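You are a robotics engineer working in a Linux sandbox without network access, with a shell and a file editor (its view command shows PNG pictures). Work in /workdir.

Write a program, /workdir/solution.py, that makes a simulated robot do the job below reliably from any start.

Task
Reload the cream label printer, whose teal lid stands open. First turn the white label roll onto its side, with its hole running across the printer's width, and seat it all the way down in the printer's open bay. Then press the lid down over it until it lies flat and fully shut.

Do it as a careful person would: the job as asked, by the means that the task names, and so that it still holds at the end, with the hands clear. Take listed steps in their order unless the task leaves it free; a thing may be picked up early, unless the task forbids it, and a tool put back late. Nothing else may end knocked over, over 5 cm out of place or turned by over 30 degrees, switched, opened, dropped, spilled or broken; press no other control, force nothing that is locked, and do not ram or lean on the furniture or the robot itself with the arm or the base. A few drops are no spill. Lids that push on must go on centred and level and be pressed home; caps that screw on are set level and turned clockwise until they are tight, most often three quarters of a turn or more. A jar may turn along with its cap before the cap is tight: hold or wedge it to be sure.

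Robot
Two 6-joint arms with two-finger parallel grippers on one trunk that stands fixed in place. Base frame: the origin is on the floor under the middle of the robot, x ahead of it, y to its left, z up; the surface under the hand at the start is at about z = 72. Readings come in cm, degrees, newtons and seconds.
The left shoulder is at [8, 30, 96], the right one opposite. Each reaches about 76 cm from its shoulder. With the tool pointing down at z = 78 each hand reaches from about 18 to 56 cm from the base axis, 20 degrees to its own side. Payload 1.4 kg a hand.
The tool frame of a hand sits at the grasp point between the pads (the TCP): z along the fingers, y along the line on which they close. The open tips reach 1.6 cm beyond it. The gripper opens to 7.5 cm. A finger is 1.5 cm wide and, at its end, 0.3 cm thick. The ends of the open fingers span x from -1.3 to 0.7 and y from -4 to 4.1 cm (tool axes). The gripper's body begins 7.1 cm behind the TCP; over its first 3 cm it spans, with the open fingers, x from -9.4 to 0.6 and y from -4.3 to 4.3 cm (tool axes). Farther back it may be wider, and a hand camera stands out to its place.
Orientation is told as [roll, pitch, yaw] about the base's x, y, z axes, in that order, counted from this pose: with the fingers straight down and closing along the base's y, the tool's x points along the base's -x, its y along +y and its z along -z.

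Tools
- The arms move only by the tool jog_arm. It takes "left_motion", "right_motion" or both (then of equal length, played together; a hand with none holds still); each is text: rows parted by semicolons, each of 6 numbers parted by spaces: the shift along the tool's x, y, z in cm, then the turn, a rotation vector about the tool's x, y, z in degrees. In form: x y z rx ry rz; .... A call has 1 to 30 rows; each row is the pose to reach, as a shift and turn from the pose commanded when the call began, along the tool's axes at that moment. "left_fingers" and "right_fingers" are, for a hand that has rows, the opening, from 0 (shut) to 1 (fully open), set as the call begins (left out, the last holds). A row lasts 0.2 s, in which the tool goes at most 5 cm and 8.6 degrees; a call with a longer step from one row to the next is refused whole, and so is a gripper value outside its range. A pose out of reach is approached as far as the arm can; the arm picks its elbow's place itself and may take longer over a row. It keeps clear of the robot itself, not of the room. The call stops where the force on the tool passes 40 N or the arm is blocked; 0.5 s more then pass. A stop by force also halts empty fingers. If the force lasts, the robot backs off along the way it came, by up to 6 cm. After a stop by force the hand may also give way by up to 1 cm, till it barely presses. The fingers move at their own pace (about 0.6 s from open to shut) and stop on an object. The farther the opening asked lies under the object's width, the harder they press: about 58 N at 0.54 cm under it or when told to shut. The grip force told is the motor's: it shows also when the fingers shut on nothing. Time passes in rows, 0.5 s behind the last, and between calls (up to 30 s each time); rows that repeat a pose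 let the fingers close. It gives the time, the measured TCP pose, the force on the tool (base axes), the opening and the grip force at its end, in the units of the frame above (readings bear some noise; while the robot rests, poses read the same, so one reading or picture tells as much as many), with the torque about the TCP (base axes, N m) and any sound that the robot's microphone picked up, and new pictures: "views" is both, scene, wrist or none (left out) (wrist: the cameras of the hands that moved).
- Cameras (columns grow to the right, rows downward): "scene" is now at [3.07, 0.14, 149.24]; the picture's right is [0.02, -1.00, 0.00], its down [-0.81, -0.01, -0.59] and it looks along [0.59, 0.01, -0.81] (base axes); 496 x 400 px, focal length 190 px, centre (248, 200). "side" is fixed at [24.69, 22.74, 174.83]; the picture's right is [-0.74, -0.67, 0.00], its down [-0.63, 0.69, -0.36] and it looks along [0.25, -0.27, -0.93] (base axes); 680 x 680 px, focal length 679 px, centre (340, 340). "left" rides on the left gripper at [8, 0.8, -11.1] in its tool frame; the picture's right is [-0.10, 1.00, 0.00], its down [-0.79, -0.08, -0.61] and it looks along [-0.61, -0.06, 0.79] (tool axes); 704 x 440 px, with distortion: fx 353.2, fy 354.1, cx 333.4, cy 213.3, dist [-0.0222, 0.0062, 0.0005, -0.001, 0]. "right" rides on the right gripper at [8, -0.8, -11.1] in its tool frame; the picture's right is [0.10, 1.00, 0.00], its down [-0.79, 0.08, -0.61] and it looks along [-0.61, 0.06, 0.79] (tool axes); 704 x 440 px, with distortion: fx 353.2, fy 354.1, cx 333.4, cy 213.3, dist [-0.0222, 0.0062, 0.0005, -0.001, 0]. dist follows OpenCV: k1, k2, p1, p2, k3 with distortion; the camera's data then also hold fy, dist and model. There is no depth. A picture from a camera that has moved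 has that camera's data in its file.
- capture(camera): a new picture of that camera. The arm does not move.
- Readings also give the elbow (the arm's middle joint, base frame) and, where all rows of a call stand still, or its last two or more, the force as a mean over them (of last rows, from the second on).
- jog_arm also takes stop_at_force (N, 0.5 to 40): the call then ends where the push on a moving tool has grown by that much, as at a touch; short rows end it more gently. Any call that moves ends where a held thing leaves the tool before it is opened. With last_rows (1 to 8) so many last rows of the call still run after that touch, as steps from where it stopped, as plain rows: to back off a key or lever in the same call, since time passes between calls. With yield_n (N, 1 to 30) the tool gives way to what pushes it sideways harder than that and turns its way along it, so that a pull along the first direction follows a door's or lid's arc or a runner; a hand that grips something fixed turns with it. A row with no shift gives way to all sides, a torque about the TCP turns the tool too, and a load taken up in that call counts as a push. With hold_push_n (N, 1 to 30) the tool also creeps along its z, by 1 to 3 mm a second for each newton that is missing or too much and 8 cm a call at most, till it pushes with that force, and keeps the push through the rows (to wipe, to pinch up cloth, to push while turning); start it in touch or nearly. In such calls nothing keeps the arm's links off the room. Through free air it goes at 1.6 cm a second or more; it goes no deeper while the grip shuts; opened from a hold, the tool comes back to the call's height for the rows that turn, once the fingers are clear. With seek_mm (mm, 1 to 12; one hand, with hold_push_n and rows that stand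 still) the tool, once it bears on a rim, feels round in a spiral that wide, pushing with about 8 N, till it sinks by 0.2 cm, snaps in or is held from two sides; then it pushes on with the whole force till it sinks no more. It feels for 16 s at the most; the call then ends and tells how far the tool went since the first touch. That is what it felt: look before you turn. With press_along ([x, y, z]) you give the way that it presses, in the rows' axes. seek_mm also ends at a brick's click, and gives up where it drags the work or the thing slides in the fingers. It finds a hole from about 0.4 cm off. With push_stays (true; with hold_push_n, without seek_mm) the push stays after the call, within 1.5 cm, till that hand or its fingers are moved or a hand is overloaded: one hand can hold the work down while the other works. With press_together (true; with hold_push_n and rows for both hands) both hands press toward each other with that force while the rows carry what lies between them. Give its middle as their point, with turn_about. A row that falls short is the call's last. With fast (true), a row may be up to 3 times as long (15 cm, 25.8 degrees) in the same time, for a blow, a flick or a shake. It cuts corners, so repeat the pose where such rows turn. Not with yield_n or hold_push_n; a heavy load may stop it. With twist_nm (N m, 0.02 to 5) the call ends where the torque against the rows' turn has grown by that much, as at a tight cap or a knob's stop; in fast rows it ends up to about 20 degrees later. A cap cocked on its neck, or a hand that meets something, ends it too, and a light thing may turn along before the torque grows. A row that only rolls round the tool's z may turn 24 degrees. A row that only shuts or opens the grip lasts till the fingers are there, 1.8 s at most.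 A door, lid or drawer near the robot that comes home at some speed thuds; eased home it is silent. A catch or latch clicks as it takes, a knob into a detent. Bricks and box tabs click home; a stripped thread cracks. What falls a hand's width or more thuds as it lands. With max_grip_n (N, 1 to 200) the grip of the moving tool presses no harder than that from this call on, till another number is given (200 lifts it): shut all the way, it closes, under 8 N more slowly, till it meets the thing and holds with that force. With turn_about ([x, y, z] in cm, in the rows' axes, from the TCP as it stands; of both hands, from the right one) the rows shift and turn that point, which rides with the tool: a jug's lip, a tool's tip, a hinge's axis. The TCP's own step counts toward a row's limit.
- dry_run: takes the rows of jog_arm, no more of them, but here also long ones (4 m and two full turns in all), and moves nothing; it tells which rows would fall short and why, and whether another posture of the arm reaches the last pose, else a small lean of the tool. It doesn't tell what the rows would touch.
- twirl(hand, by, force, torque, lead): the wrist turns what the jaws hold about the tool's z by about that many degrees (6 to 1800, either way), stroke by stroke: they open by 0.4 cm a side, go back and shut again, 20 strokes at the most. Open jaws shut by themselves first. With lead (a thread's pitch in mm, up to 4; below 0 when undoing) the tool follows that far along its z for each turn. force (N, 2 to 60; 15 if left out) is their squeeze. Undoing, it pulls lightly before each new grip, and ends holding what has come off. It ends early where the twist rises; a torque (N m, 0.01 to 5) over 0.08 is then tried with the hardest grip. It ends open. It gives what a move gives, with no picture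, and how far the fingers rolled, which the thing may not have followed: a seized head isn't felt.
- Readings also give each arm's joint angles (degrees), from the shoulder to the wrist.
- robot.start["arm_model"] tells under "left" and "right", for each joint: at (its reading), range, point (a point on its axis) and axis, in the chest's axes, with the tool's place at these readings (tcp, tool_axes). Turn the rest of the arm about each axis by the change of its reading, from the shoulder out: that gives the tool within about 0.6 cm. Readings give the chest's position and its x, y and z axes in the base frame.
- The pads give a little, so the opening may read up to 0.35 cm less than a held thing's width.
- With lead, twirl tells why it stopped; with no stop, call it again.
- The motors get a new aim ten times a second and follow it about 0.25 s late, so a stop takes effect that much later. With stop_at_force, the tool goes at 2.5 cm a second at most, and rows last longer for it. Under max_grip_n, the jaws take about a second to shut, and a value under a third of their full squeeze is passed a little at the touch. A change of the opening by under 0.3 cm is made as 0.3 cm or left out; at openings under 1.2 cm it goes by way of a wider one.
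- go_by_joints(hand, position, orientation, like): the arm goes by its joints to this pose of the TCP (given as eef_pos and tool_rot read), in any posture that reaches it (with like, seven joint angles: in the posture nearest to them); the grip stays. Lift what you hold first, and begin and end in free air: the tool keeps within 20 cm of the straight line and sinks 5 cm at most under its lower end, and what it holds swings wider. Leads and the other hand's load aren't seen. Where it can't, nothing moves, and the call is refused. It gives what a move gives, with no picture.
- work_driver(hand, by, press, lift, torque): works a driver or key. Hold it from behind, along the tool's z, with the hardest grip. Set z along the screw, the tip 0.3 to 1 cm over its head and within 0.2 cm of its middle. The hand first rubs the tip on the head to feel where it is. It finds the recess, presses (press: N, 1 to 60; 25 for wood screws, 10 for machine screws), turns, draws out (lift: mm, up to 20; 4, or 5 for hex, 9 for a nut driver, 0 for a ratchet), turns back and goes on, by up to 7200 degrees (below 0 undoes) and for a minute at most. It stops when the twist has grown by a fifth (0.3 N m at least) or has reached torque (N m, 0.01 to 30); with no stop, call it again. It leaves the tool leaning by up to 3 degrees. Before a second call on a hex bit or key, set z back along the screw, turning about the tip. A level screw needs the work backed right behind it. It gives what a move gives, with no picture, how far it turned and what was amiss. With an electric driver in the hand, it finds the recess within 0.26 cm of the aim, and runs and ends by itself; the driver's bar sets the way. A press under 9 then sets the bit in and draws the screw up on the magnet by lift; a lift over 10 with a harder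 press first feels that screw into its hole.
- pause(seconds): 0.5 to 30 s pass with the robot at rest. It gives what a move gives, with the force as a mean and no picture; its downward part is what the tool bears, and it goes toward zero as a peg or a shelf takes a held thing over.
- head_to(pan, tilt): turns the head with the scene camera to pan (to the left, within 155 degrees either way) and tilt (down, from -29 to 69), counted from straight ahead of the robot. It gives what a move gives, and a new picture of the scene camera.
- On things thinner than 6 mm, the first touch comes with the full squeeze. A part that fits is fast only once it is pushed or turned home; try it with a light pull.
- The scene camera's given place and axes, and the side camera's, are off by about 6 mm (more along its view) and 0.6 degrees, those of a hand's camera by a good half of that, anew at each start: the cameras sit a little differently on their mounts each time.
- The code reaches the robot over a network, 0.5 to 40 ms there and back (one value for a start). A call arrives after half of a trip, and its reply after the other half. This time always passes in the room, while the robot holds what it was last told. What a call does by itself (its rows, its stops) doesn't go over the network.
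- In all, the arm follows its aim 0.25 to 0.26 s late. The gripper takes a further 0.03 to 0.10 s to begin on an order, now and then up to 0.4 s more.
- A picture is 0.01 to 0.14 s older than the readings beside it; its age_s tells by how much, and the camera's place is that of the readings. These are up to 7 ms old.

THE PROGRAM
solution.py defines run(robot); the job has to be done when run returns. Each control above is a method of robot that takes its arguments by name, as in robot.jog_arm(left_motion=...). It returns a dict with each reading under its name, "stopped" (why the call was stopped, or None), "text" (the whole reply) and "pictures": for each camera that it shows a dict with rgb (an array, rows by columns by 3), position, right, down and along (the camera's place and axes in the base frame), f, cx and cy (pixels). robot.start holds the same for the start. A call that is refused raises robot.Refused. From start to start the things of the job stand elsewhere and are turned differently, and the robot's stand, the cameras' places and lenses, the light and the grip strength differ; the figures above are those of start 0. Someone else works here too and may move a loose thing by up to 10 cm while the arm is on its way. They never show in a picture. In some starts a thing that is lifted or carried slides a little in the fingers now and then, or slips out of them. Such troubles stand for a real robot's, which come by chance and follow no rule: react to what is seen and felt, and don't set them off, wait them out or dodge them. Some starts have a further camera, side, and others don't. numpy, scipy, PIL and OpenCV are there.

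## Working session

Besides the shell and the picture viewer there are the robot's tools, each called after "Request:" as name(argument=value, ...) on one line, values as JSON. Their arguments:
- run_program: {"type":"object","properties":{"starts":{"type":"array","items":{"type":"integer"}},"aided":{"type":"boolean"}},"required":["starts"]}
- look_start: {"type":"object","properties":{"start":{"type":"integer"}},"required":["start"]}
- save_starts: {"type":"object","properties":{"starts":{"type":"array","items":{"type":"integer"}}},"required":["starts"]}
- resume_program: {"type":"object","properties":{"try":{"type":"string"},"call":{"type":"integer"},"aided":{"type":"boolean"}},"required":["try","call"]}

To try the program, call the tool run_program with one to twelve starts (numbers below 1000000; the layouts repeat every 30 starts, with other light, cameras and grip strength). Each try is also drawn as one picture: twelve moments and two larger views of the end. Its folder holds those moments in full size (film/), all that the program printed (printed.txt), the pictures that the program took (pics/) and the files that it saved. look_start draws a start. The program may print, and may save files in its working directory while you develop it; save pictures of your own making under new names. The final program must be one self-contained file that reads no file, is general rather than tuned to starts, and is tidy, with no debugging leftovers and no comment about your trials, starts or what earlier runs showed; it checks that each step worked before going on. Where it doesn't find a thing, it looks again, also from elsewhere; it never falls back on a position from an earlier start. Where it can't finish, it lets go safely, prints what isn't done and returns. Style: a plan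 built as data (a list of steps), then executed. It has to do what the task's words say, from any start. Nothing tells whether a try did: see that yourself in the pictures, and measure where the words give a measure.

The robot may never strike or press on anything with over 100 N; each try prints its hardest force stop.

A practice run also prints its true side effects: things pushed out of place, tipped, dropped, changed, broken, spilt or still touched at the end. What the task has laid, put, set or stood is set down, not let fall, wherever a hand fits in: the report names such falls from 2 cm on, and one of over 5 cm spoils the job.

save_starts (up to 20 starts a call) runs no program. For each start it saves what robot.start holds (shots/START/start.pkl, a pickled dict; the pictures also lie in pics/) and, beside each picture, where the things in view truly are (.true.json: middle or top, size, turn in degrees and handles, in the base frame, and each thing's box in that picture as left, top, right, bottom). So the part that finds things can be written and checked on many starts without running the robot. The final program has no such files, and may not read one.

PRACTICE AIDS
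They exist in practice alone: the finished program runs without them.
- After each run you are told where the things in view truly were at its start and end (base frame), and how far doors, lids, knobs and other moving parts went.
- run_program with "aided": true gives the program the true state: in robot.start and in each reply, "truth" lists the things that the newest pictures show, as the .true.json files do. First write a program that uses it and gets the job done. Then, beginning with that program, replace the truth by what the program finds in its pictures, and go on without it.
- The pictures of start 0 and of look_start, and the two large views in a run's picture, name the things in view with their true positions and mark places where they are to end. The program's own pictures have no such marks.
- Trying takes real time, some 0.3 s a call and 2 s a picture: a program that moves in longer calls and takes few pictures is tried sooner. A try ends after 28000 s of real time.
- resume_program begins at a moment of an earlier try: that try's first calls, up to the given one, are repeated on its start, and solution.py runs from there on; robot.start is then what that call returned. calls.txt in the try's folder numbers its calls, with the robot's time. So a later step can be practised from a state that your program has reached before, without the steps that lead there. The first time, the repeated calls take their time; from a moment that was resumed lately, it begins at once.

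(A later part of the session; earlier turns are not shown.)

View /workdir/runs/030_start4249/film.png

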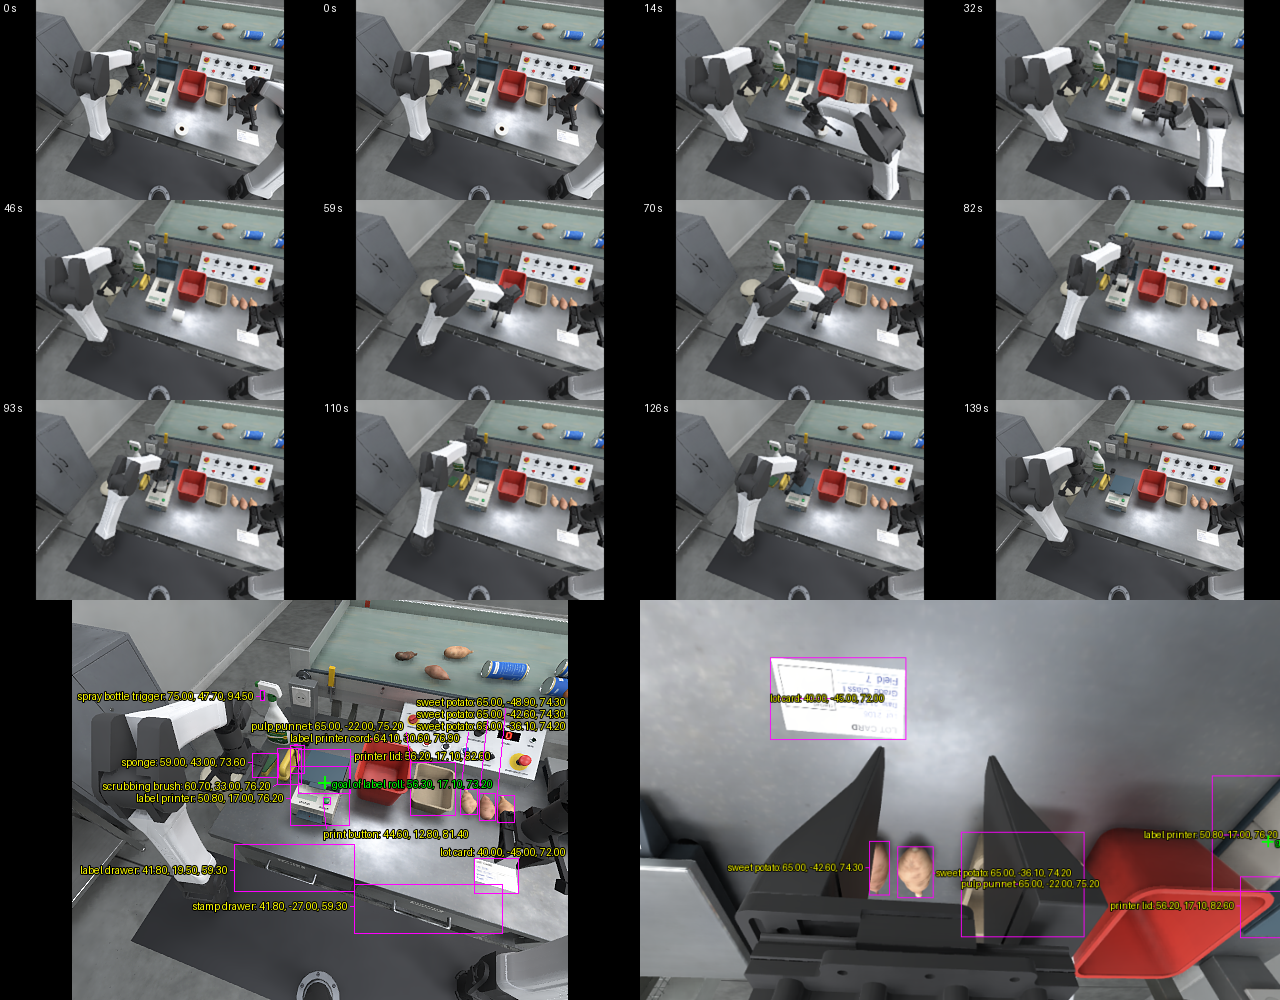

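Request:
run_program(starts=[4311,4342,4373,4404,4435,4466,4497,4528,4559,4590])

```text
start 4311: the program ran to its end; ended at 153 s after 137 calls; force stops 0; side effects: none; picture: runs/031_start4311/film.png
truly, at the start (base frame, cm): label roll middle [35.9, -13.0, 75.6], turned 152.0 degrees; roll bay top [56.5, 7.0, 73.2], turned -90.0 degrees; printer lid middle [67.5, 7.0, 87.9], turned to 100.0 degrees (shut 0.0, open 100.0); sponge middle [59.0, 33.0, 73.6]; scrubbing brush middle [60.7, 23.0, 76.2], turned 0.0 degrees; label printer cord middle [64.2, 20.6, 76.9]; print button middle [44.8, 2.8, 81.4], slid to -0.0 (shut 0.0, open 0.3); label printer middle [51.0, 7.0, 76.2], turned -90.0 degrees; pulp punnet middle [65.0, -32.0, 75.2], turned -92.0 degrees; lot card middle [40.0, -55.0, 72.0], turned -90.0 degrees; stamp drawer middle [41.8, -37.0, 59.3], slid to 0.0 (shut 0.0, open 38.0); red cull tub middle [64.5, -13.0, 78.0], turned -90.0 degrees; sweet potato middle [65.0, -46.1, 74.2], turned 6.0 degrees; sweet potato middle [65.0, -52.6, 74.3], turned 2.0 degrees; label drawer middle [41.8, 9.5, 59.3], slid to 0.0 (shut 0.0, open 38.0); spray bottle middle [75.0, 34.0, 85.5], turned -90.0 degrees
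truly, at the end (base frame, cm): label roll middle [56.7, 7.0, 77.2], turned 180.0 degrees; roll bay top [56.5, 7.0, 73.2], turned -90.0 degrees; printer lid middle [56.5, 7.0, 82.6], turned to -0.0 degrees (shut 0.0, open 100.0); lot card middle [40.0, -55.0, 72.0], turned -90.0 degrees; sponge middle [59.0, 33.0, 73.6]; scrubbing brush middle [60.7, 23.0, 76.2], turned 0.0 degrees; stamp drawer middle [41.8, -37.0, 59.3], slid to 0.0 (shut 0.0, open 38.0); pulp punnet middle [65.0, -32.0, 75.2], turned -92.0 degrees; print button middle [44.8, 2.8, 81.4], slid to -0.0 (shut 0.0, open 0.3); sweet potato middle [65.0, -46.1, 74.2], turned 6.0 degrees; label printer cord middle [64.2, 20.6, 76.9]; label printer middle [51.0, 7.0, 76.2], turned -90.0 degrees; sweet potato middle [65.0, -52.6, 74.3], turned 2.0 degrees; spray bottle trigger middle [75.0, 37.7, 94.5], turned to -0.0 degrees (shut 0.0, open 20.0); red cull tub middle [64.5, -13.0, 78.0], turned -90.0 degrees; sweet potato middle [65.0, -58.9, 74.3], turned -2.0 degrees
truly, parts that move: printer lid turns from 0 (shut) to 100 (open) degrees: 100 at the start, -0 to 100 on the way, -0 at the end; print button slides from 0 (shut) to 3 (open) mm: -0 at the start, -0 to -0 on the way, -0 at the end; stamp drawer slides from 0 (shut) to 380 (open) mm: 0 at the start, 0 to 0 on the way, 0 at the end; label drawer slides from 0 (shut) to 380 (open) mm: 0 at the start, 0 to 0 on the way, 0 at the end; spray bottle trigger turns from 0 (shut) to 20 (open) degrees: -0 at the start, -0 to -0 on the way, -0 at the end
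The roll is seated and the lid is shut.

start 4342: the program ran to its end; ended at 142 s after 138 calls; force stops 0; side effects: none; picture: runs/031_start4342/film.png
truly, at the start (base frame, cm): label roll middle [23.6, 1.6, 75.6], turned 80.0 degrees; roll bay top [51.5, 17.0, 73.2], turned -90.0 degrees; printer lid middle [62.5, 17.0, 87.9], turned to 100.0 degrees (shut 0.0, open 100.0); print button middle [39.8, 12.8, 81.4], slid to -0.0 (shut 0.0, open 0.3); label printer middle [46.0, 17.0, 76.2], turned -90.0 degrees; scrubbing brush middle [55.7, 33.0, 76.2], turned 0.0 degrees; label printer cord middle [59.2, 30.6, 76.9]; lot card middle [35.0, -45.0, 72.0], turned -90.0 degrees; sponge middle [54.0, 43.0, 73.6]; sweet potato middle [60.0, -36.1, 74.2], turned 6.0 degrees; pulp punnet middle [60.0, -22.0, 75.2], turned -92.0 degrees; stamp drawer middle [36.8, -27.0, 59.3], slid to 0.0 (shut 0.0, open 38.0); sweet potato middle [60.0, -48.9, 74.3], turned -2.0 degrees; label drawer middle [36.8, 19.5, 59.3], slid to 0.0 (shut 0.0, open 38.0); label printer plug middle [70.0, 31.0, 74.1], turned -90.0 degrees; spray bottle middle [70.0, 44.0, 85.5], turned -90.0 degrees
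truly, at the end (base frame, cm): label roll middle [51.4, 17.1, 77.2], turned 0.0 degrees; roll bay top [51.5, 17.0, 73.2], turned -90.0 degrees; printer lid middle [51.5, 17.0, 82.6], turned to -0.0 degrees (shut 0.0, open 100.0); lot card middle [35.0, -45.0, 72.0], turned -90.0 degrees; print button middle [39.8, 12.8, 81.4], slid to -0.0 (shut 0.0, open 0.3); scrubbing brush middle [55.7, 33.0, 76.2], turned 0.0 degrees; label printer middle [46.0, 17.0, 76.2], turned -90.0 degrees; sponge middle [54.0, 43.0, 73.6]; label printer cord middle [59.2, 30.6, 76.9]; sweet potato middle [60.0, -36.1, 74.2], turned 6.0 degrees; sweet potato middle [60.0, -42.6, 74.3], turned 2.0 degrees; sweet potato middle [60.0, -48.9, 74.3], turned -2.0 degrees; stamp drawer middle [36.8, -27.0, 59.3], slid to 0.0 (shut 0.0, open 38.0); pulp punnet middle [60.0, -22.0, 75.2], turned -92.0 degrees; label drawer middle [36.8, 19.5, 59.3], slid to 0.0 (shut 0.0, open 38.0); spray bottle trigger middle [70.0, 47.7, 94.5], turned to -0.0 degrees (shut 0.0, open 20.0)
truly, parts that move: printer lid turns from 0 (shut) to 100 (open) degrees: 100 at the start, -0 to 100 on the way, -0 at the end; print button slides from 0 (shut) to 3 (open) mm: -0 at the start, -0 to -0 on the way, -0 at the end; stamp drawer slides from 0 (shut) to 380 (open) mm: 0 at the start, 0 to 0 on the way, 0 at the end; label drawer slides from 0 (shut) to 380 (open) mm: 0 at the start, 0 to 0 on the way, 0 at the end; spray bottle trigger turns from 0 (shut) to 20 (open) degrees: -0 at the start, -0 to -0 on the way, -0 at the end
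The roll is seated and the lid is shut.

start 4373: the program ran to its end; ended at 140 s after 128 calls; force stops 0; side effects: none; picture: runs/031_start4373/film.png
truly, at the start (base frame, cm): label roll middle [29.0, -11.3, 75.6], turned 77.0 degrees; roll bay top [51.5, 17.0, 73.2], turned -90.0 degrees; printer lid middle [62.5, 17.0, 87.9], turned to 100.0 degrees (shut 0.0, open 100.0); print button middle [39.8, 12.8, 81.4], slid to -0.0 (shut 0.0, open 0.3); label printer middle [46.0, 17.0, 76.2], turned -90.0 degrees; scrubbing brush middle [55.7, 33.0, 76.2], turned 0.0 degrees; label printer cord middle [59.2, 30.6, 76.9]; lot card middle [35.0, -45.0, 72.0], turned -90.0 degrees; sponge middle [54.0, 43.0, 73.6]; sweet potato middle [60.0, -36.1, 74.2], turned 6.0 degrees; pulp punnet middle [60.0, -22.0, 75.2], turned -92.0 degrees; sweet potato middle [60.0, -42.6, 74.3], turned 2.0 degrees; stamp drawer middle [36.8, -27.0, 59.3], slid to 0.0 (shut 0.0, open 38.0); sweet potato middle [60.0, -48.9, 74.3], turned -2.0 degrees; label drawer middle [36.8, 19.5, 59.3], slid to 0.0 (shut 0.0, open 38.0); label printer plug middle [70.0, 31.0, 74.1], turned -90.0 degrees
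truly, at the end (base frame, cm): label roll middle [51.8, 17.1, 77.2], turned 0.0 degrees; roll bay top [51.5, 17.0, 73.2], turned -90.0 degrees; printer lid middle [51.5, 17.0, 82.6], turned to -0.0 degrees (shut 0.0, open 100.0); lot card middle [35.0, -45.0, 72.0], turned -90.0 degrees; print button middle [39.8, 12.8, 81.4], slid to -0.0 (shut 0.0, open 0.3); scrubbing brush middle [55.7, 33.0, 76.2], turned 0.0 degrees; label printer middle [46.0, 17.0, 76.2], turned -90.0 degrees; sponge middle [54.0, 43.0, 73.6]; label printer cord middle [59.2, 30.6, 76.9]; sweet potato middle [60.0, -36.1, 74.2], turned 6.0 degrees; sweet potato middle [60.0, -42.6, 74.3], turned 2.0 degrees; sweet potato middle [60.0, -48.9, 74.3], turned -2.0 degrees; pulp punnet middle [60.0, -22.0, 75.2], turned -92.0 degrees; stamp drawer middle [36.8, -27.0, 59.3], slid to 0.0 (shut 0.0, open 38.0); label drawer middle [36.8, 19.5, 59.3], slid to 0.0 (shut 0.0, open 38.0); spray bottle trigger middle [70.0, 47.7, 94.5], turned to -0.0 degrees (shut 0.0, open 20.0)
truly, parts that move: printer lid turns from 0 (shut) to 100 (open) degrees: 100 at the start, -0 to 100 on the way, -0 at the end; print button slides from 0 (shut) to 3 (open) mm: -0 at the start, -0 to -0 on the way, -0 at the end; stamp drawer slides from 0 (shut) to 380 (open) mm: 0 at the start, 0 to 0 on the way, 0 at the end; label drawer slides from 0 (shut) to 380 (open) mm: 0 at the start, 0 to 0 on the way, 0 at the end; spray bottle trigger turns from 0 (shut) to 20 (open) degrees: -0 at the start, -0 to -0 on the way, -0 at the end
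The roll is seated and the lid is shut.

start 4404: the program ran to its end; ended at 150 s after 140 calls; force stops 0; side effects: none; picture: runs/031_start4404/film.png
truly, at the start (base frame, cm): label roll middle [24.7, -11.6, 75.6], turned -151.0 degrees; roll bay top [51.5, 12.0, 73.2], turned -90.0 degrees; printer lid middle [62.5, 12.0, 87.9], turned to 100.0 degrees (shut 0.0, open 100.0); scrubbing brush middle [55.7, 28.0, 76.2], turned 0.0 degrees; sponge middle [54.0, 38.0, 73.6]; label printer cord middle [59.2, 25.6, 76.9]; label printer middle [46.0, 12.0, 76.2], turned -90.0 degrees; print button middle [39.8, 7.8, 81.4], slid to -0.0 (shut 0.0, open 0.3); pulp punnet middle [60.0, -27.0, 75.2], turned -92.0 degrees; lot card middle [35.0, -50.0, 72.0], turned -90.0 degrees; sweet potato middle [60.0, -41.1, 74.2], turned 6.0 degrees; stamp drawer middle [36.8, -32.0, 59.3], slid to 0.0 (shut 0.0, open 38.0); sweet potato middle [60.0, -47.6, 74.3], turned 2.0 degrees; spray bottle middle [70.0, 39.0, 85.5], turned -90.0 degrees; red cull tub middle [59.5, -8.0, 78.0], turned -90.0 degrees; spray bottle trigger middle [70.0, 42.7, 94.5], turned to -0.0 degrees (shut 0.0, open 20.0)
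truly, at the end (base frame, cm): label roll middle [51.5, 12.0, 77.2], turned 180.0 degrees; roll bay top [51.5, 12.0, 73.2], turned -90.0 degrees; printer lid middle [51.5, 12.0, 82.6], turned to -0.0 degrees (shut 0.0, open 100.0); lot card middle [35.0, -50.0, 72.0], turned -90.0 degrees; sponge middle [54.0, 38.0, 73.6]; scrubbing brush middle [55.7, 28.0, 76.2], turned 0.0 degrees; print button middle [39.8, 7.8, 81.4], slid to -0.0 (shut 0.0, open 0.3); label printer cord middle [59.2, 25.6, 76.9]; label printer middle [46.0, 12.0, 76.2], turned -90.0 degrees; sweet potato middle [60.0, -41.1, 74.2], turned 6.0 degrees; sweet potato middle [60.0, -47.6, 74.3], turned 2.0 degrees; pulp punnet middle [60.0, -27.0, 75.2], turned -92.0 degrees; stamp drawer middle [36.8, -32.0, 59.3], slid to 0.0 (shut 0.0, open 38.0); sweet potato middle [60.0, -53.9, 74.3], turned -2.0 degrees; spray bottle trigger middle [70.0, 42.7, 94.5], turned to -0.0 degrees (shut 0.0, open 20.0); spray bottle middle [70.0, 39.0, 85.5], turned -90.0 degrees
truly, parts that move: printer lid turns from 0 (shut) to 100 (open) degrees: 100 at the start, -0 to 100 on the way, -0 at the end; print button slides from 0 (shut) to 3 (open) mm: -0 at the start, -0 to -0 on the way, -0 at the end; stamp drawer slides from 0 (shut) to 380 (open) mm: 0 at the start, 0 to 0 on the way, 0 at the end; spray bottle trigger turns from 0 (shut) to 20 (open) degrees: -0 at the start, -0 to -0 on the way, -0 at the end; label drawer slides from 0 (shut) to 380 (open) mm: 0 at the start, 0 to 0 on the way, 0 at the end
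The roll is seated and the lid is shut.

start 4435: the program ran to its end; ended at 139 s after 132 calls; force stops 0; side effects: none; picture: runs/031_start4435/film.png
truly, at the start (base frame, cm): label roll middle [26.5, -11.1, 75.6], turned 96.0 degrees; roll bay top [51.5, 12.0, 73.2], turned -90.0 degrees; printer lid middle [62.5, 12.0, 87.9], turned to 100.0 degrees (shut 0.0, open 100.0); scrubbing brush middle [55.7, 28.0, 76.2], turned 0.0 degrees; sponge middle [54.0, 38.0, 73.6]; label printer cord middle [59.2, 25.6, 76.9]; label printer middle [46.0, 12.0, 76.2], turned -90.0 degrees; print button middle [39.8, 7.8, 81.4], slid to -0.0 (shut 0.0, open 0.3); pulp punnet middle [60.0, -27.0, 75.2], turned -92.0 degrees; lot card middle [35.0, -50.0, 72.0], turned -90.0 degrees; stamp drawer middle [36.8, -32.0, 59.3], slid to 0.0 (shut 0.0, open 38.0); sweet potato middle [60.0, -47.6, 74.3], turned 2.0 degrees; red cull tub middle [59.5, -8.0, 78.0], turned -90.0 degrees; spray bottle middle [70.0, 39.0, 85.5], turned -90.0 degrees; spray bottle trigger middle [70.0, 42.7, 94.5], turned to -0.0 degrees (shut 0.0, open 20.0); label printer plug middle [70.0, 26.0, 74.1], turned -90.0 degrees
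truly, at the end (base frame, cm): label roll middle [51.3, 12.0, 77.2], turned 0.0 degrees; roll bay top [51.5, 12.0, 73.2], turned -90.0 degrees; printer lid middle [51.4, 12.0, 82.6], turned to -0.0 degrees (shut 0.0, open 100.0); lot card middle [35.0, -50.0, 72.0], turned -90.0 degrees; sponge middle [54.0, 38.0, 73.6]; scrubbing brush middle [55.7, 28.0, 76.2], turned 0.0 degrees; print button middle [39.8, 7.8, 81.4], slid to -0.0 (shut 0.0, open 0.3); label printer cord middle [59.2, 25.6, 76.9]; label printer middle [46.0, 12.0, 76.2], turned -90.0 degrees; sweet potato middle [60.0, -41.1, 74.2], turned 6.0 degrees; sweet potato middle [60.0, -47.6, 74.3], turned 2.0 degrees; pulp punnet middle [60.0, -27.0, 75.2], turned -92.0 degrees; stamp drawer middle [36.8, -32.0, 59.3], slid to 0.0 (shut 0.0, open 38.0); sweet potato middle [60.0, -53.9, 74.3], turned -2.0 degrees; spray bottle trigger middle [70.0, 42.7, 94.5], turned to -0.0 degrees (shut 0.0, open 20.0); spray bottle middle [70.0, 39.0, 85.5], turned -90.0 degrees
truly, parts that move: printer lid turns from 0 (shut) to 100 (open) degrees: 100 at the start, -0 to 100 on the way, -0 at the end; print button slides from 0 (shut) to 3 (open) mm: -0 at the start, -0 to -0 on the way, -0 at the end; stamp drawer slides from 0 (shut) to 380 (open) mm: 0 at the start, 0 to 0 on the way, 0 at the end; spray bottle trigger turns from 0 (shut) to 20 (open) degrees: -0 at the start, -0 to -0 on the way, -0 at the end; label drawer slides from 0 (shut) to 380 (open) mm: 0 at the start, 0 to 0 on the way, 0 at the end
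The roll is seated and the lid is shut.

start 4466: the program ran to its end; ended at 149 s after 152 calls; force stops 0; side effects: none; picture: runs/031_start4466/film.png
truly, at the start (base frame, cm): label roll middle [23.1, -7.0, 75.6], turned 114.0 degrees; roll bay top [46.5, 12.0, 73.2], turned -90.0 degrees; printer lid middle [57.5, 12.0, 87.9], turned to 100.0 degrees (shut 0.0, open 100.0); scrubbing brush middle [50.7, 28.0, 76.2], turned 0.0 degrees; label printer cord middle [54.2, 25.6, 76.9]; sponge middle [49.0, 38.0, 73.6]; pulp punnet middle [55.0, -27.0, 75.2], turned -92.0 degrees; label printer middle [41.0, 12.0, 76.2], turned -90.0 degrees; sweet potato middle [55.0, -41.1, 74.2], turned 6.0 degrees; print button middle [34.8, 7.8, 81.4], slid to -0.0 (shut 0.0, open 0.3); sweet potato middle [55.0, -47.6, 74.3], turned 2.0 degrees; lot card middle [30.0, -50.0, 72.0], turned -90.0 degrees; spray bottle middle [65.0, 39.0, 85.5], turned -90.0 degrees; label printer plug middle [65.0, 26.0, 74.1], turned -90.0 degrees; spray bottle trigger middle [65.0, 42.7, 94.5], turned to -0.0 degrees (shut 0.0, open 20.0); red cull tub middle [54.5, -8.0, 78.0], turned -90.0 degrees
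truly, at the end (base frame, cm): label roll middle [46.0, 12.1, 77.2], turned 180.0 degrees; roll bay top [46.5, 12.0, 73.2], turned -90.0 degrees; printer lid middle [46.5, 12.0, 82.6], turned to -0.0 degrees (shut 0.0, open 100.0); sponge middle [49.0, 38.0, 73.6]; scrubbing brush middle [50.7, 28.0, 76.2], turned 0.0 degrees; lot card middle [30.0, -50.0, 72.0], turned -90.0 degrees; label printer cord middle [54.2, 25.6, 76.9]; sweet potato middle [55.0, -41.1, 74.2], turned 6.0 degrees; pulp punnet middle [55.0, -27.0, 75.2], turned -92.0 degrees; sweet potato middle [55.0, -47.6, 74.3], turned 2.0 degrees; label printer middle [41.0, 12.0, 76.2], turned -90.0 degrees; print button middle [34.8, 7.8, 81.4], slid to -0.0 (shut 0.0, open 0.3); spray bottle trigger middle [65.0, 42.7, 94.5], turned to -0.0 degrees (shut 0.0, open 20.0); sweet potato middle [55.0, -53.9, 74.3], turned -2.0 degrees; spray bottle middle [65.0, 39.0, 85.5], turned -90.0 degrees; label printer plug middle [65.0, 26.0, 74.1], turned -90.0 degrees
truly, parts that move: printer lid turns from 0 (shut) to 100 (open) degrees: 100 at the start, -0 to 100 on the way, -0 at the end; print button slides from 0 (shut) to 3 (open) mm: -0 at the start, -0 to -0 on the way, -0 at the end; spray bottle trigger turns from 0 (shut) to 20 (open) degrees: -0 at the start, -0 to -0 on the way, -0 at the end; count reset button slides from 0 (shut) to 3 (open) mm: -0 at the start, -0 to -0 on the way, -0 at the end; jog button slides from 0 (shut) to 3 (open) mm: -0 at the start, -0 to -0 on the way, -0 at the end; inspection light switch turns from 0 (shut) to 90 (open) degrees: 0 at the start, 0 to 0 on the way, 0 at the end
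The roll is seated and the lid is shut.

start 4497: the program ran to its end; ended at 145 s after 127 calls; force stops 0; side effects: none; picture: runs/031_start4497/film.png
truly, at the start (base frame, cm): label roll middle [28.6, -4.7, 75.6], turned -139.0 degrees; roll bay top [51.5, 17.0, 73.2], turned -90.0 degrees; printer lid middle [62.5, 17.0, 87.9], turned to 100.0 degrees (shut 0.0, open 100.0); print button middle [39.8, 12.8, 81.4], slid to -0.0 (shut 0.0, open 0.3); label printer middle [46.0, 17.0, 76.2], turned -90.0 degrees; scrubbing brush middle [55.7, 33.0, 76.2], turned 0.0 degrees; label printer cord middle [59.2, 30.6, 76.9]; lot card middle [35.0, -45.0, 72.0], turned -90.0 degrees; sponge middle [54.0, 43.0, 73.6]; sweet potato middle [60.0, -36.1, 74.2], turned 6.0 degrees; pulp punnet middle [60.0, -22.0, 75.2], turned -92.0 degrees; sweet potato middle [60.0, -42.6, 74.3], turned 2.0 degrees; stamp drawer middle [36.8, -27.0, 59.3], slid to 0.0 (shut 0.0, open 38.0); sweet potato middle [60.0, -48.9, 74.3], turned -2.0 degrees; label drawer middle [36.8, 19.5, 59.3], slid to 0.0 (shut 0.0, open 38.0); label printer plug middle [70.0, 31.0, 74.1], turned -90.0 degrees
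truly, at the end (base frame, cm): label roll middle [51.5, 16.9, 77.2], turned 179.0 degrees; roll bay top [51.5, 17.0, 73.2], turned -90.0 degrees; printer lid middle [51.5, 17.0, 82.6], turned to -0.0 degrees (shut 0.0, open 100.0); lot card middle [35.0, -45.0, 72.0], turned -90.0 degrees; print button middle [39.8, 12.8, 81.4], slid to -0.0 (shut 0.0, open 0.3); scrubbing brush middle [55.7, 33.0, 76.2], turned 0.0 degrees; label printer middle [46.0, 17.0, 76.2], turned -90.0 degrees; sponge middle [54.0, 43.0, 73.6]; label printer cord middle [59.2, 30.6, 76.9]; sweet potato middle [60.0, -36.1, 74.2], turned 6.0 degrees; sweet potato middle [60.0, -42.6, 74.3], turned 2.0 degrees; sweet potato middle [60.0, -48.9, 74.3], turned -2.0 degrees; stamp drawer middle [36.8, -27.0, 59.3], slid to 0.0 (shut 0.0, open 38.0); pulp punnet middle [60.0, -22.0, 75.2], turned -92.0 degrees; label drawer middle [36.8, 19.5, 59.3], slid to 0.0 (shut 0.0, open 38.0); spray bottle trigger middle [70.0, 47.7, 94.5], turned to -0.0 degrees (shut 0.0, open 20.0)
truly, parts that move: printer lid turns from 0 (shut) to 100 (open) degrees: 100 at the start, -0 to 100 on the way, -0 at the end; print button slides from 0 (shut) to 3 (open) mm: -0 at the start, -0 to -0 on the way, -0 at the end; stamp drawer slides from 0 (shut) to 380 (open) mm: 0 at the start, 0 to 0 on the way, 0 at the end; label drawer slides from 0 (shut) to 380 (open) mm: 0 at the start, 0 to 0 on the way, 0 at the end; spray bottle trigger turns from 0 (shut) to 20 (open) degrees: -0 at the start, -0 to -0 on the way, -0 at the end
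The roll is seated and the lid is shut.

start 4528: the program ran to its end; ended at 140 s after 130 calls; force stops 0; side effects: none; picture: runs/031_start4528/film.png
truly, at the start (base frame, cm): label roll middle [36.2, -15.0, 75.6], turned 166.0 degrees; roll bay top [51.5, 12.0, 73.2], turned -90.0 degrees; printer lid middle [62.5, 12.0, 87.9], turned to 100.0 degrees (shut 0.0, open 100.0); scrubbing brush middle [55.7, 28.0, 76.2], turned 0.0 degrees; sponge middle [54.0, 38.0, 73.6]; label printer cord middle [59.2, 25.6, 76.9]; label printer middle [46.0, 12.0, 76.2], turned -90.0 degrees; print button middle [39.8, 7.8, 81.4], slid to -0.0 (shut 0.0, open 0.3); pulp punnet middle [60.0, -27.0, 75.2], turned -92.0 degrees; lot card middle [35.0, -50.0, 72.0], turned -90.0 degrees; sweet potato middle [60.0, -41.1, 74.2], turned 6.0 degrees; sweet potato middle [60.0, -47.6, 74.3], turned 2.0 degrees; stamp drawer middle [36.8, -32.0, 59.3], slid to 0.0 (shut 0.0, open 38.0); red cull tub middle [59.5, -8.0, 78.0], turned -90.0 degrees; spray bottle middle [70.0, 39.0, 85.5], turned -90.0 degrees; label drawer middle [36.8, 14.5, 59.3], slid to 0.0 (shut 0.0, open 38.0)
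truly, at the end (base frame, cm): label roll middle [51.8, 12.0, 77.2], turned -180.0 degrees; roll bay top [51.5, 12.0, 73.2], turned -90.0 degrees; printer lid middle [51.5, 12.0, 82.6], turned to -0.0 degrees (shut 0.0, open 100.0); lot card middle [35.0, -50.0, 72.0], turned -90.0 degrees; sponge middle [54.0, 38.0, 73.6]; scrubbing brush middle [55.7, 28.0, 76.2], turned 0.0 degrees; print button middle [39.8, 7.8, 81.4], slid to -0.0 (shut 0.0, open 0.3); label printer cord middle [59.2, 25.6, 76.9]; label printer middle [46.0, 12.0, 76.2], turned -90.0 degrees; sweet potato middle [60.0, -41.1, 74.2], turned 6.0 degrees; sweet potato middle [60.0, -47.6, 74.3], turned 2.0 degrees; pulp punnet middle [60.0, -27.0, 75.2], turned -92.0 degrees; stamp drawer middle [36.8, -32.0, 59.3], slid to 0.0 (shut 0.0, open 38.0); sweet potato middle [60.0, -53.9, 74.3], turned -2.0 degrees; spray bottle trigger middle [70.0, 42.7, 94.5], turned to -0.0 degrees (shut 0.0, open 20.0); spray bottle middle [70.0, 39.0, 85.5], turned -90.0 degrees
truly, parts that move: printer lid turns from 0 (shut) to 100 (open) degrees: 100 at the start, -0 to 100 on the way, -0 at the end; print button slides from 0 (shut) to 3 (open) mm: -0 at the start, -0 to -0 on the way, -0 at the end; stamp drawer slides from 0 (shut) to 380 (open) mm: 0 at the start, 0 to 0 on the way, 0 at the end; label drawer slides from 0 (shut) to 380 (open) mm: 0 at the start, 0 to 0 on the way, 0 at the end; spray bottle trigger turns from 0 (shut) to 20 (open) degrees: -0 at the start, -0 to -0 on the way, -0 at the end
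The roll is seated and the lid is shut.

start 4559: the program ran to its end; ended at 144 s after 130 calls; force stops 0; side effects: none; picture: runs/031_start4559/film.png
truly, at the start (base frame, cm): label roll middle [37.3, -9.3, 75.6], turned -64.0 degrees; roll bay top [56.5, 17.0, 73.2], turned -90.0 degrees; printer lid middle [67.5, 17.0, 87.9], turned to 100.0 degrees (shut 0.0, open 100.0); print button middle [44.8, 12.8, 81.4], slid to -0.0 (shut 0.0, open 0.3); label printer middle [51.0, 17.0, 76.2], turned -90.0 degrees; lot card middle [40.0, -45.0, 72.0], turned -90.0 degrees; scrubbing brush middle [60.7, 33.0, 76.2], turned 0.0 degrees; label printer cord middle [64.2, 30.6, 76.9]; sponge middle [59.0, 43.0, 73.6]; sweet potato middle [65.0, -36.1, 74.2], turned 6.0 degrees; stamp drawer middle [41.8, -27.0, 59.3], slid to 0.0 (shut 0.0, open 38.0); pulp punnet middle [65.0, -22.0, 75.2], turned -92.0 degrees; sweet potato middle [65.0, -42.6, 74.3], turned 2.0 degrees; label drawer middle [41.8, 19.5, 59.3], slid to 0.0 (shut 0.0, open 38.0); sweet potato middle [65.0, -48.9, 74.3], turned -2.0 degrees; label printer plug middle [75.0, 31.0, 74.1], turned -90.0 degrees
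truly, at the end (base frame, cm): label roll middle [56.5, 17.0, 77.2], turned 180.0 degrees; roll bay top [56.5, 17.0, 73.2], turned -90.0 degrees; printer lid middle [56.5, 17.0, 82.6], turned to -0.0 degrees (shut 0.0, open 100.0); lot card middle [40.0, -45.0, 72.0], turned -90.0 degrees; print button middle [44.8, 12.8, 81.4], slid to -0.0 (shut 0.0, open 0.3); label printer middle [51.0, 17.0, 76.2], turned -90.0 degrees; scrubbing brush middle [60.7, 33.0, 76.2], turned 0.0 degrees; sponge middle [59.0, 43.0, 73.6]; label printer cord middle [64.2, 30.6, 76.9]; stamp drawer middle [41.8, -27.0, 59.3], slid to 0.0 (shut 0.0, open 38.0); sweet potato middle [65.0, -36.1, 74.2], turned 6.0 degrees; sweet potato middle [65.0, -42.6, 74.3], turned 2.0 degrees; label drawer middle [41.8, 19.5, 59.3], slid to 0.0 (shut 0.0, open 38.0); sweet potato middle [65.0, -48.9, 74.3], turned -2.0 degrees; pulp punnet middle [65.0, -22.0, 75.2], turned -92.0 degrees; spray bottle trigger middle [75.0, 47.7, 94.5], turned to -0.0 degrees (shut 0.0, open 20.0)
truly, parts that move: printer lid turns from 0 (shut) to 100 (open) degrees: 100 at the start, -0 to 100 on the way, -0 at the end; print button slides from 0 (shut) to 3 (open) mm: -0 at the start, -0 to -0 on the way, -0 at the end; stamp drawer slides from 0 (shut) to 380 (open) mm: 0 at the start, 0 to 0 on the way, 0 at the end; label drawer slides from 0 (shut) to 380 (open) mm: 0 at the start, 0 to 0 on the way, 0 at the end; spray bottle trigger turns from 0 (shut) to 20 (open) degrees: -0 at the start, -0 to -0 on the way, -0 at the end
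The roll is seated and the lid is shut.

start 4590: the program ran to its end; ended at 150 s after 134 calls; force stops 0; side effects: none; picture: runs/031_start4590/film.png
truly, at the start (base frame, cm): label roll middle [39.1, -5.7, 75.6], turned -168.0 degrees; roll bay top [56.5, 12.0, 73.2], turned -90.0 degrees; printer lid middle [67.5, 12.0, 87.9], turned to 100.0 degrees (shut 0.0, open 100.0); print button middle [44.8, 7.8, 81.4], slid to -0.0 (shut 0.0, open 0.3); scrubbing brush middle [60.7, 28.0, 76.2], turned 0.0 degrees; label printer middle [51.0, 12.0, 76.2], turned -90.0 degrees; lot card middle [40.0, -50.0, 72.0], turned -90.0 degrees; sponge middle [59.0, 38.0, 73.6]; label printer cord middle [64.2, 25.6, 76.9]; pulp punnet middle [65.0, -27.0, 75.2], turned -92.0 degrees; stamp drawer middle [41.8, -32.0, 59.3], slid to 0.0 (shut 0.0, open 38.0); sweet potato middle [65.0, -41.1, 74.2], turned 6.0 degrees; sweet potato middle [65.0, -47.6, 74.3], turned 2.0 degrees; label drawer middle [41.8, 14.5, 59.3], slid to 0.0 (shut 0.0, open 38.0); red cull tub middle [64.5, -8.0, 78.0], turned -90.0 degrees; sweet potato middle [65.0, -53.9, 74.3], turned -2.0 degrees
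truly, at the end (base frame, cm): label roll middle [56.7, 11.8, 77.2], turned 180.0 degrees; roll bay top [56.5, 12.0, 73.2], turned -90.0 degrees; printer lid middle [56.5, 12.0, 82.6], turned to -0.0 degrees (shut 0.0, open 100.0); lot card middle [40.0, -50.0, 72.0], turned -90.0 degrees; sponge middle [59.0, 38.0, 73.6]; print button middle [44.8, 7.8, 81.4], slid to -0.0 (shut 0.0, open 0.3); scrubbing brush middle [60.7, 28.0, 76.2], turned 0.0 degrees; label printer middle [51.0, 12.0, 76.2], turned -90.0 degrees; stamp drawer middle [41.8, -32.0, 59.3], slid to 0.0 (shut 0.0, open 38.0); label printer cord middle [64.2, 25.6, 76.9]; sweet potato middle [65.0, -41.1, 74.2], turned 6.0 degrees; sweet potato middle [65.0, -47.6, 74.3], turned 2.0 degrees; pulp punnet middle [65.0, -27.0, 75.2], turned -92.0 degrees; sweet potato middle [65.0, -53.9, 74.3], turned -2.0 degrees; label drawer middle [41.8, 14.5, 59.3], slid to 0.0 (shut 0.0, open 38.0); spray bottle trigger middle [75.0, 42.7, 94.5], turned to -0.0 degrees (shut 0.0, open 20.0)
truly, parts that move: printer lid turns from 0 (shut) to 100 (open) degrees: 100 at the start, -0 to 100 on the way, -0 at the end; print button slides from 0 (shut) to 3 (open) mm: -0 at the start, -0 to -0 on the way, -0 at the end; stamp drawer slides from 0 (shut) to 380 (open) mm: 0 at the start, 0 to 0 on the way, 0 at the end; label drawer slides from 0 (shut) to 380 (open) mm: 0 at the start, 0 to 0 on the way, 0 at the end; spray bottle trigger turns from 0 (shut) to 20 (open) degrees: -0 at the start, -0 to -0 on the way, -0 at the end
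The roll is seated and the lid is shut.
```

```bash
cd /workdir && md5sum solution.py runs/031_start4590/solution.py runs/030_start4001/solution.py; cat runs/03[01]_*/printed.txt | sort | uniq -c
```

```text
6de71c6d16ba777b084d4880426c1346  solution.py
6de71c6d16ba777b084d4880426c1346  runs/031_start4590/solution.py
6de71c6d16ba777b084d4880426c1346  runs/030_start4001/solution.py
     20 The roll is seated and the lid is shut.
```

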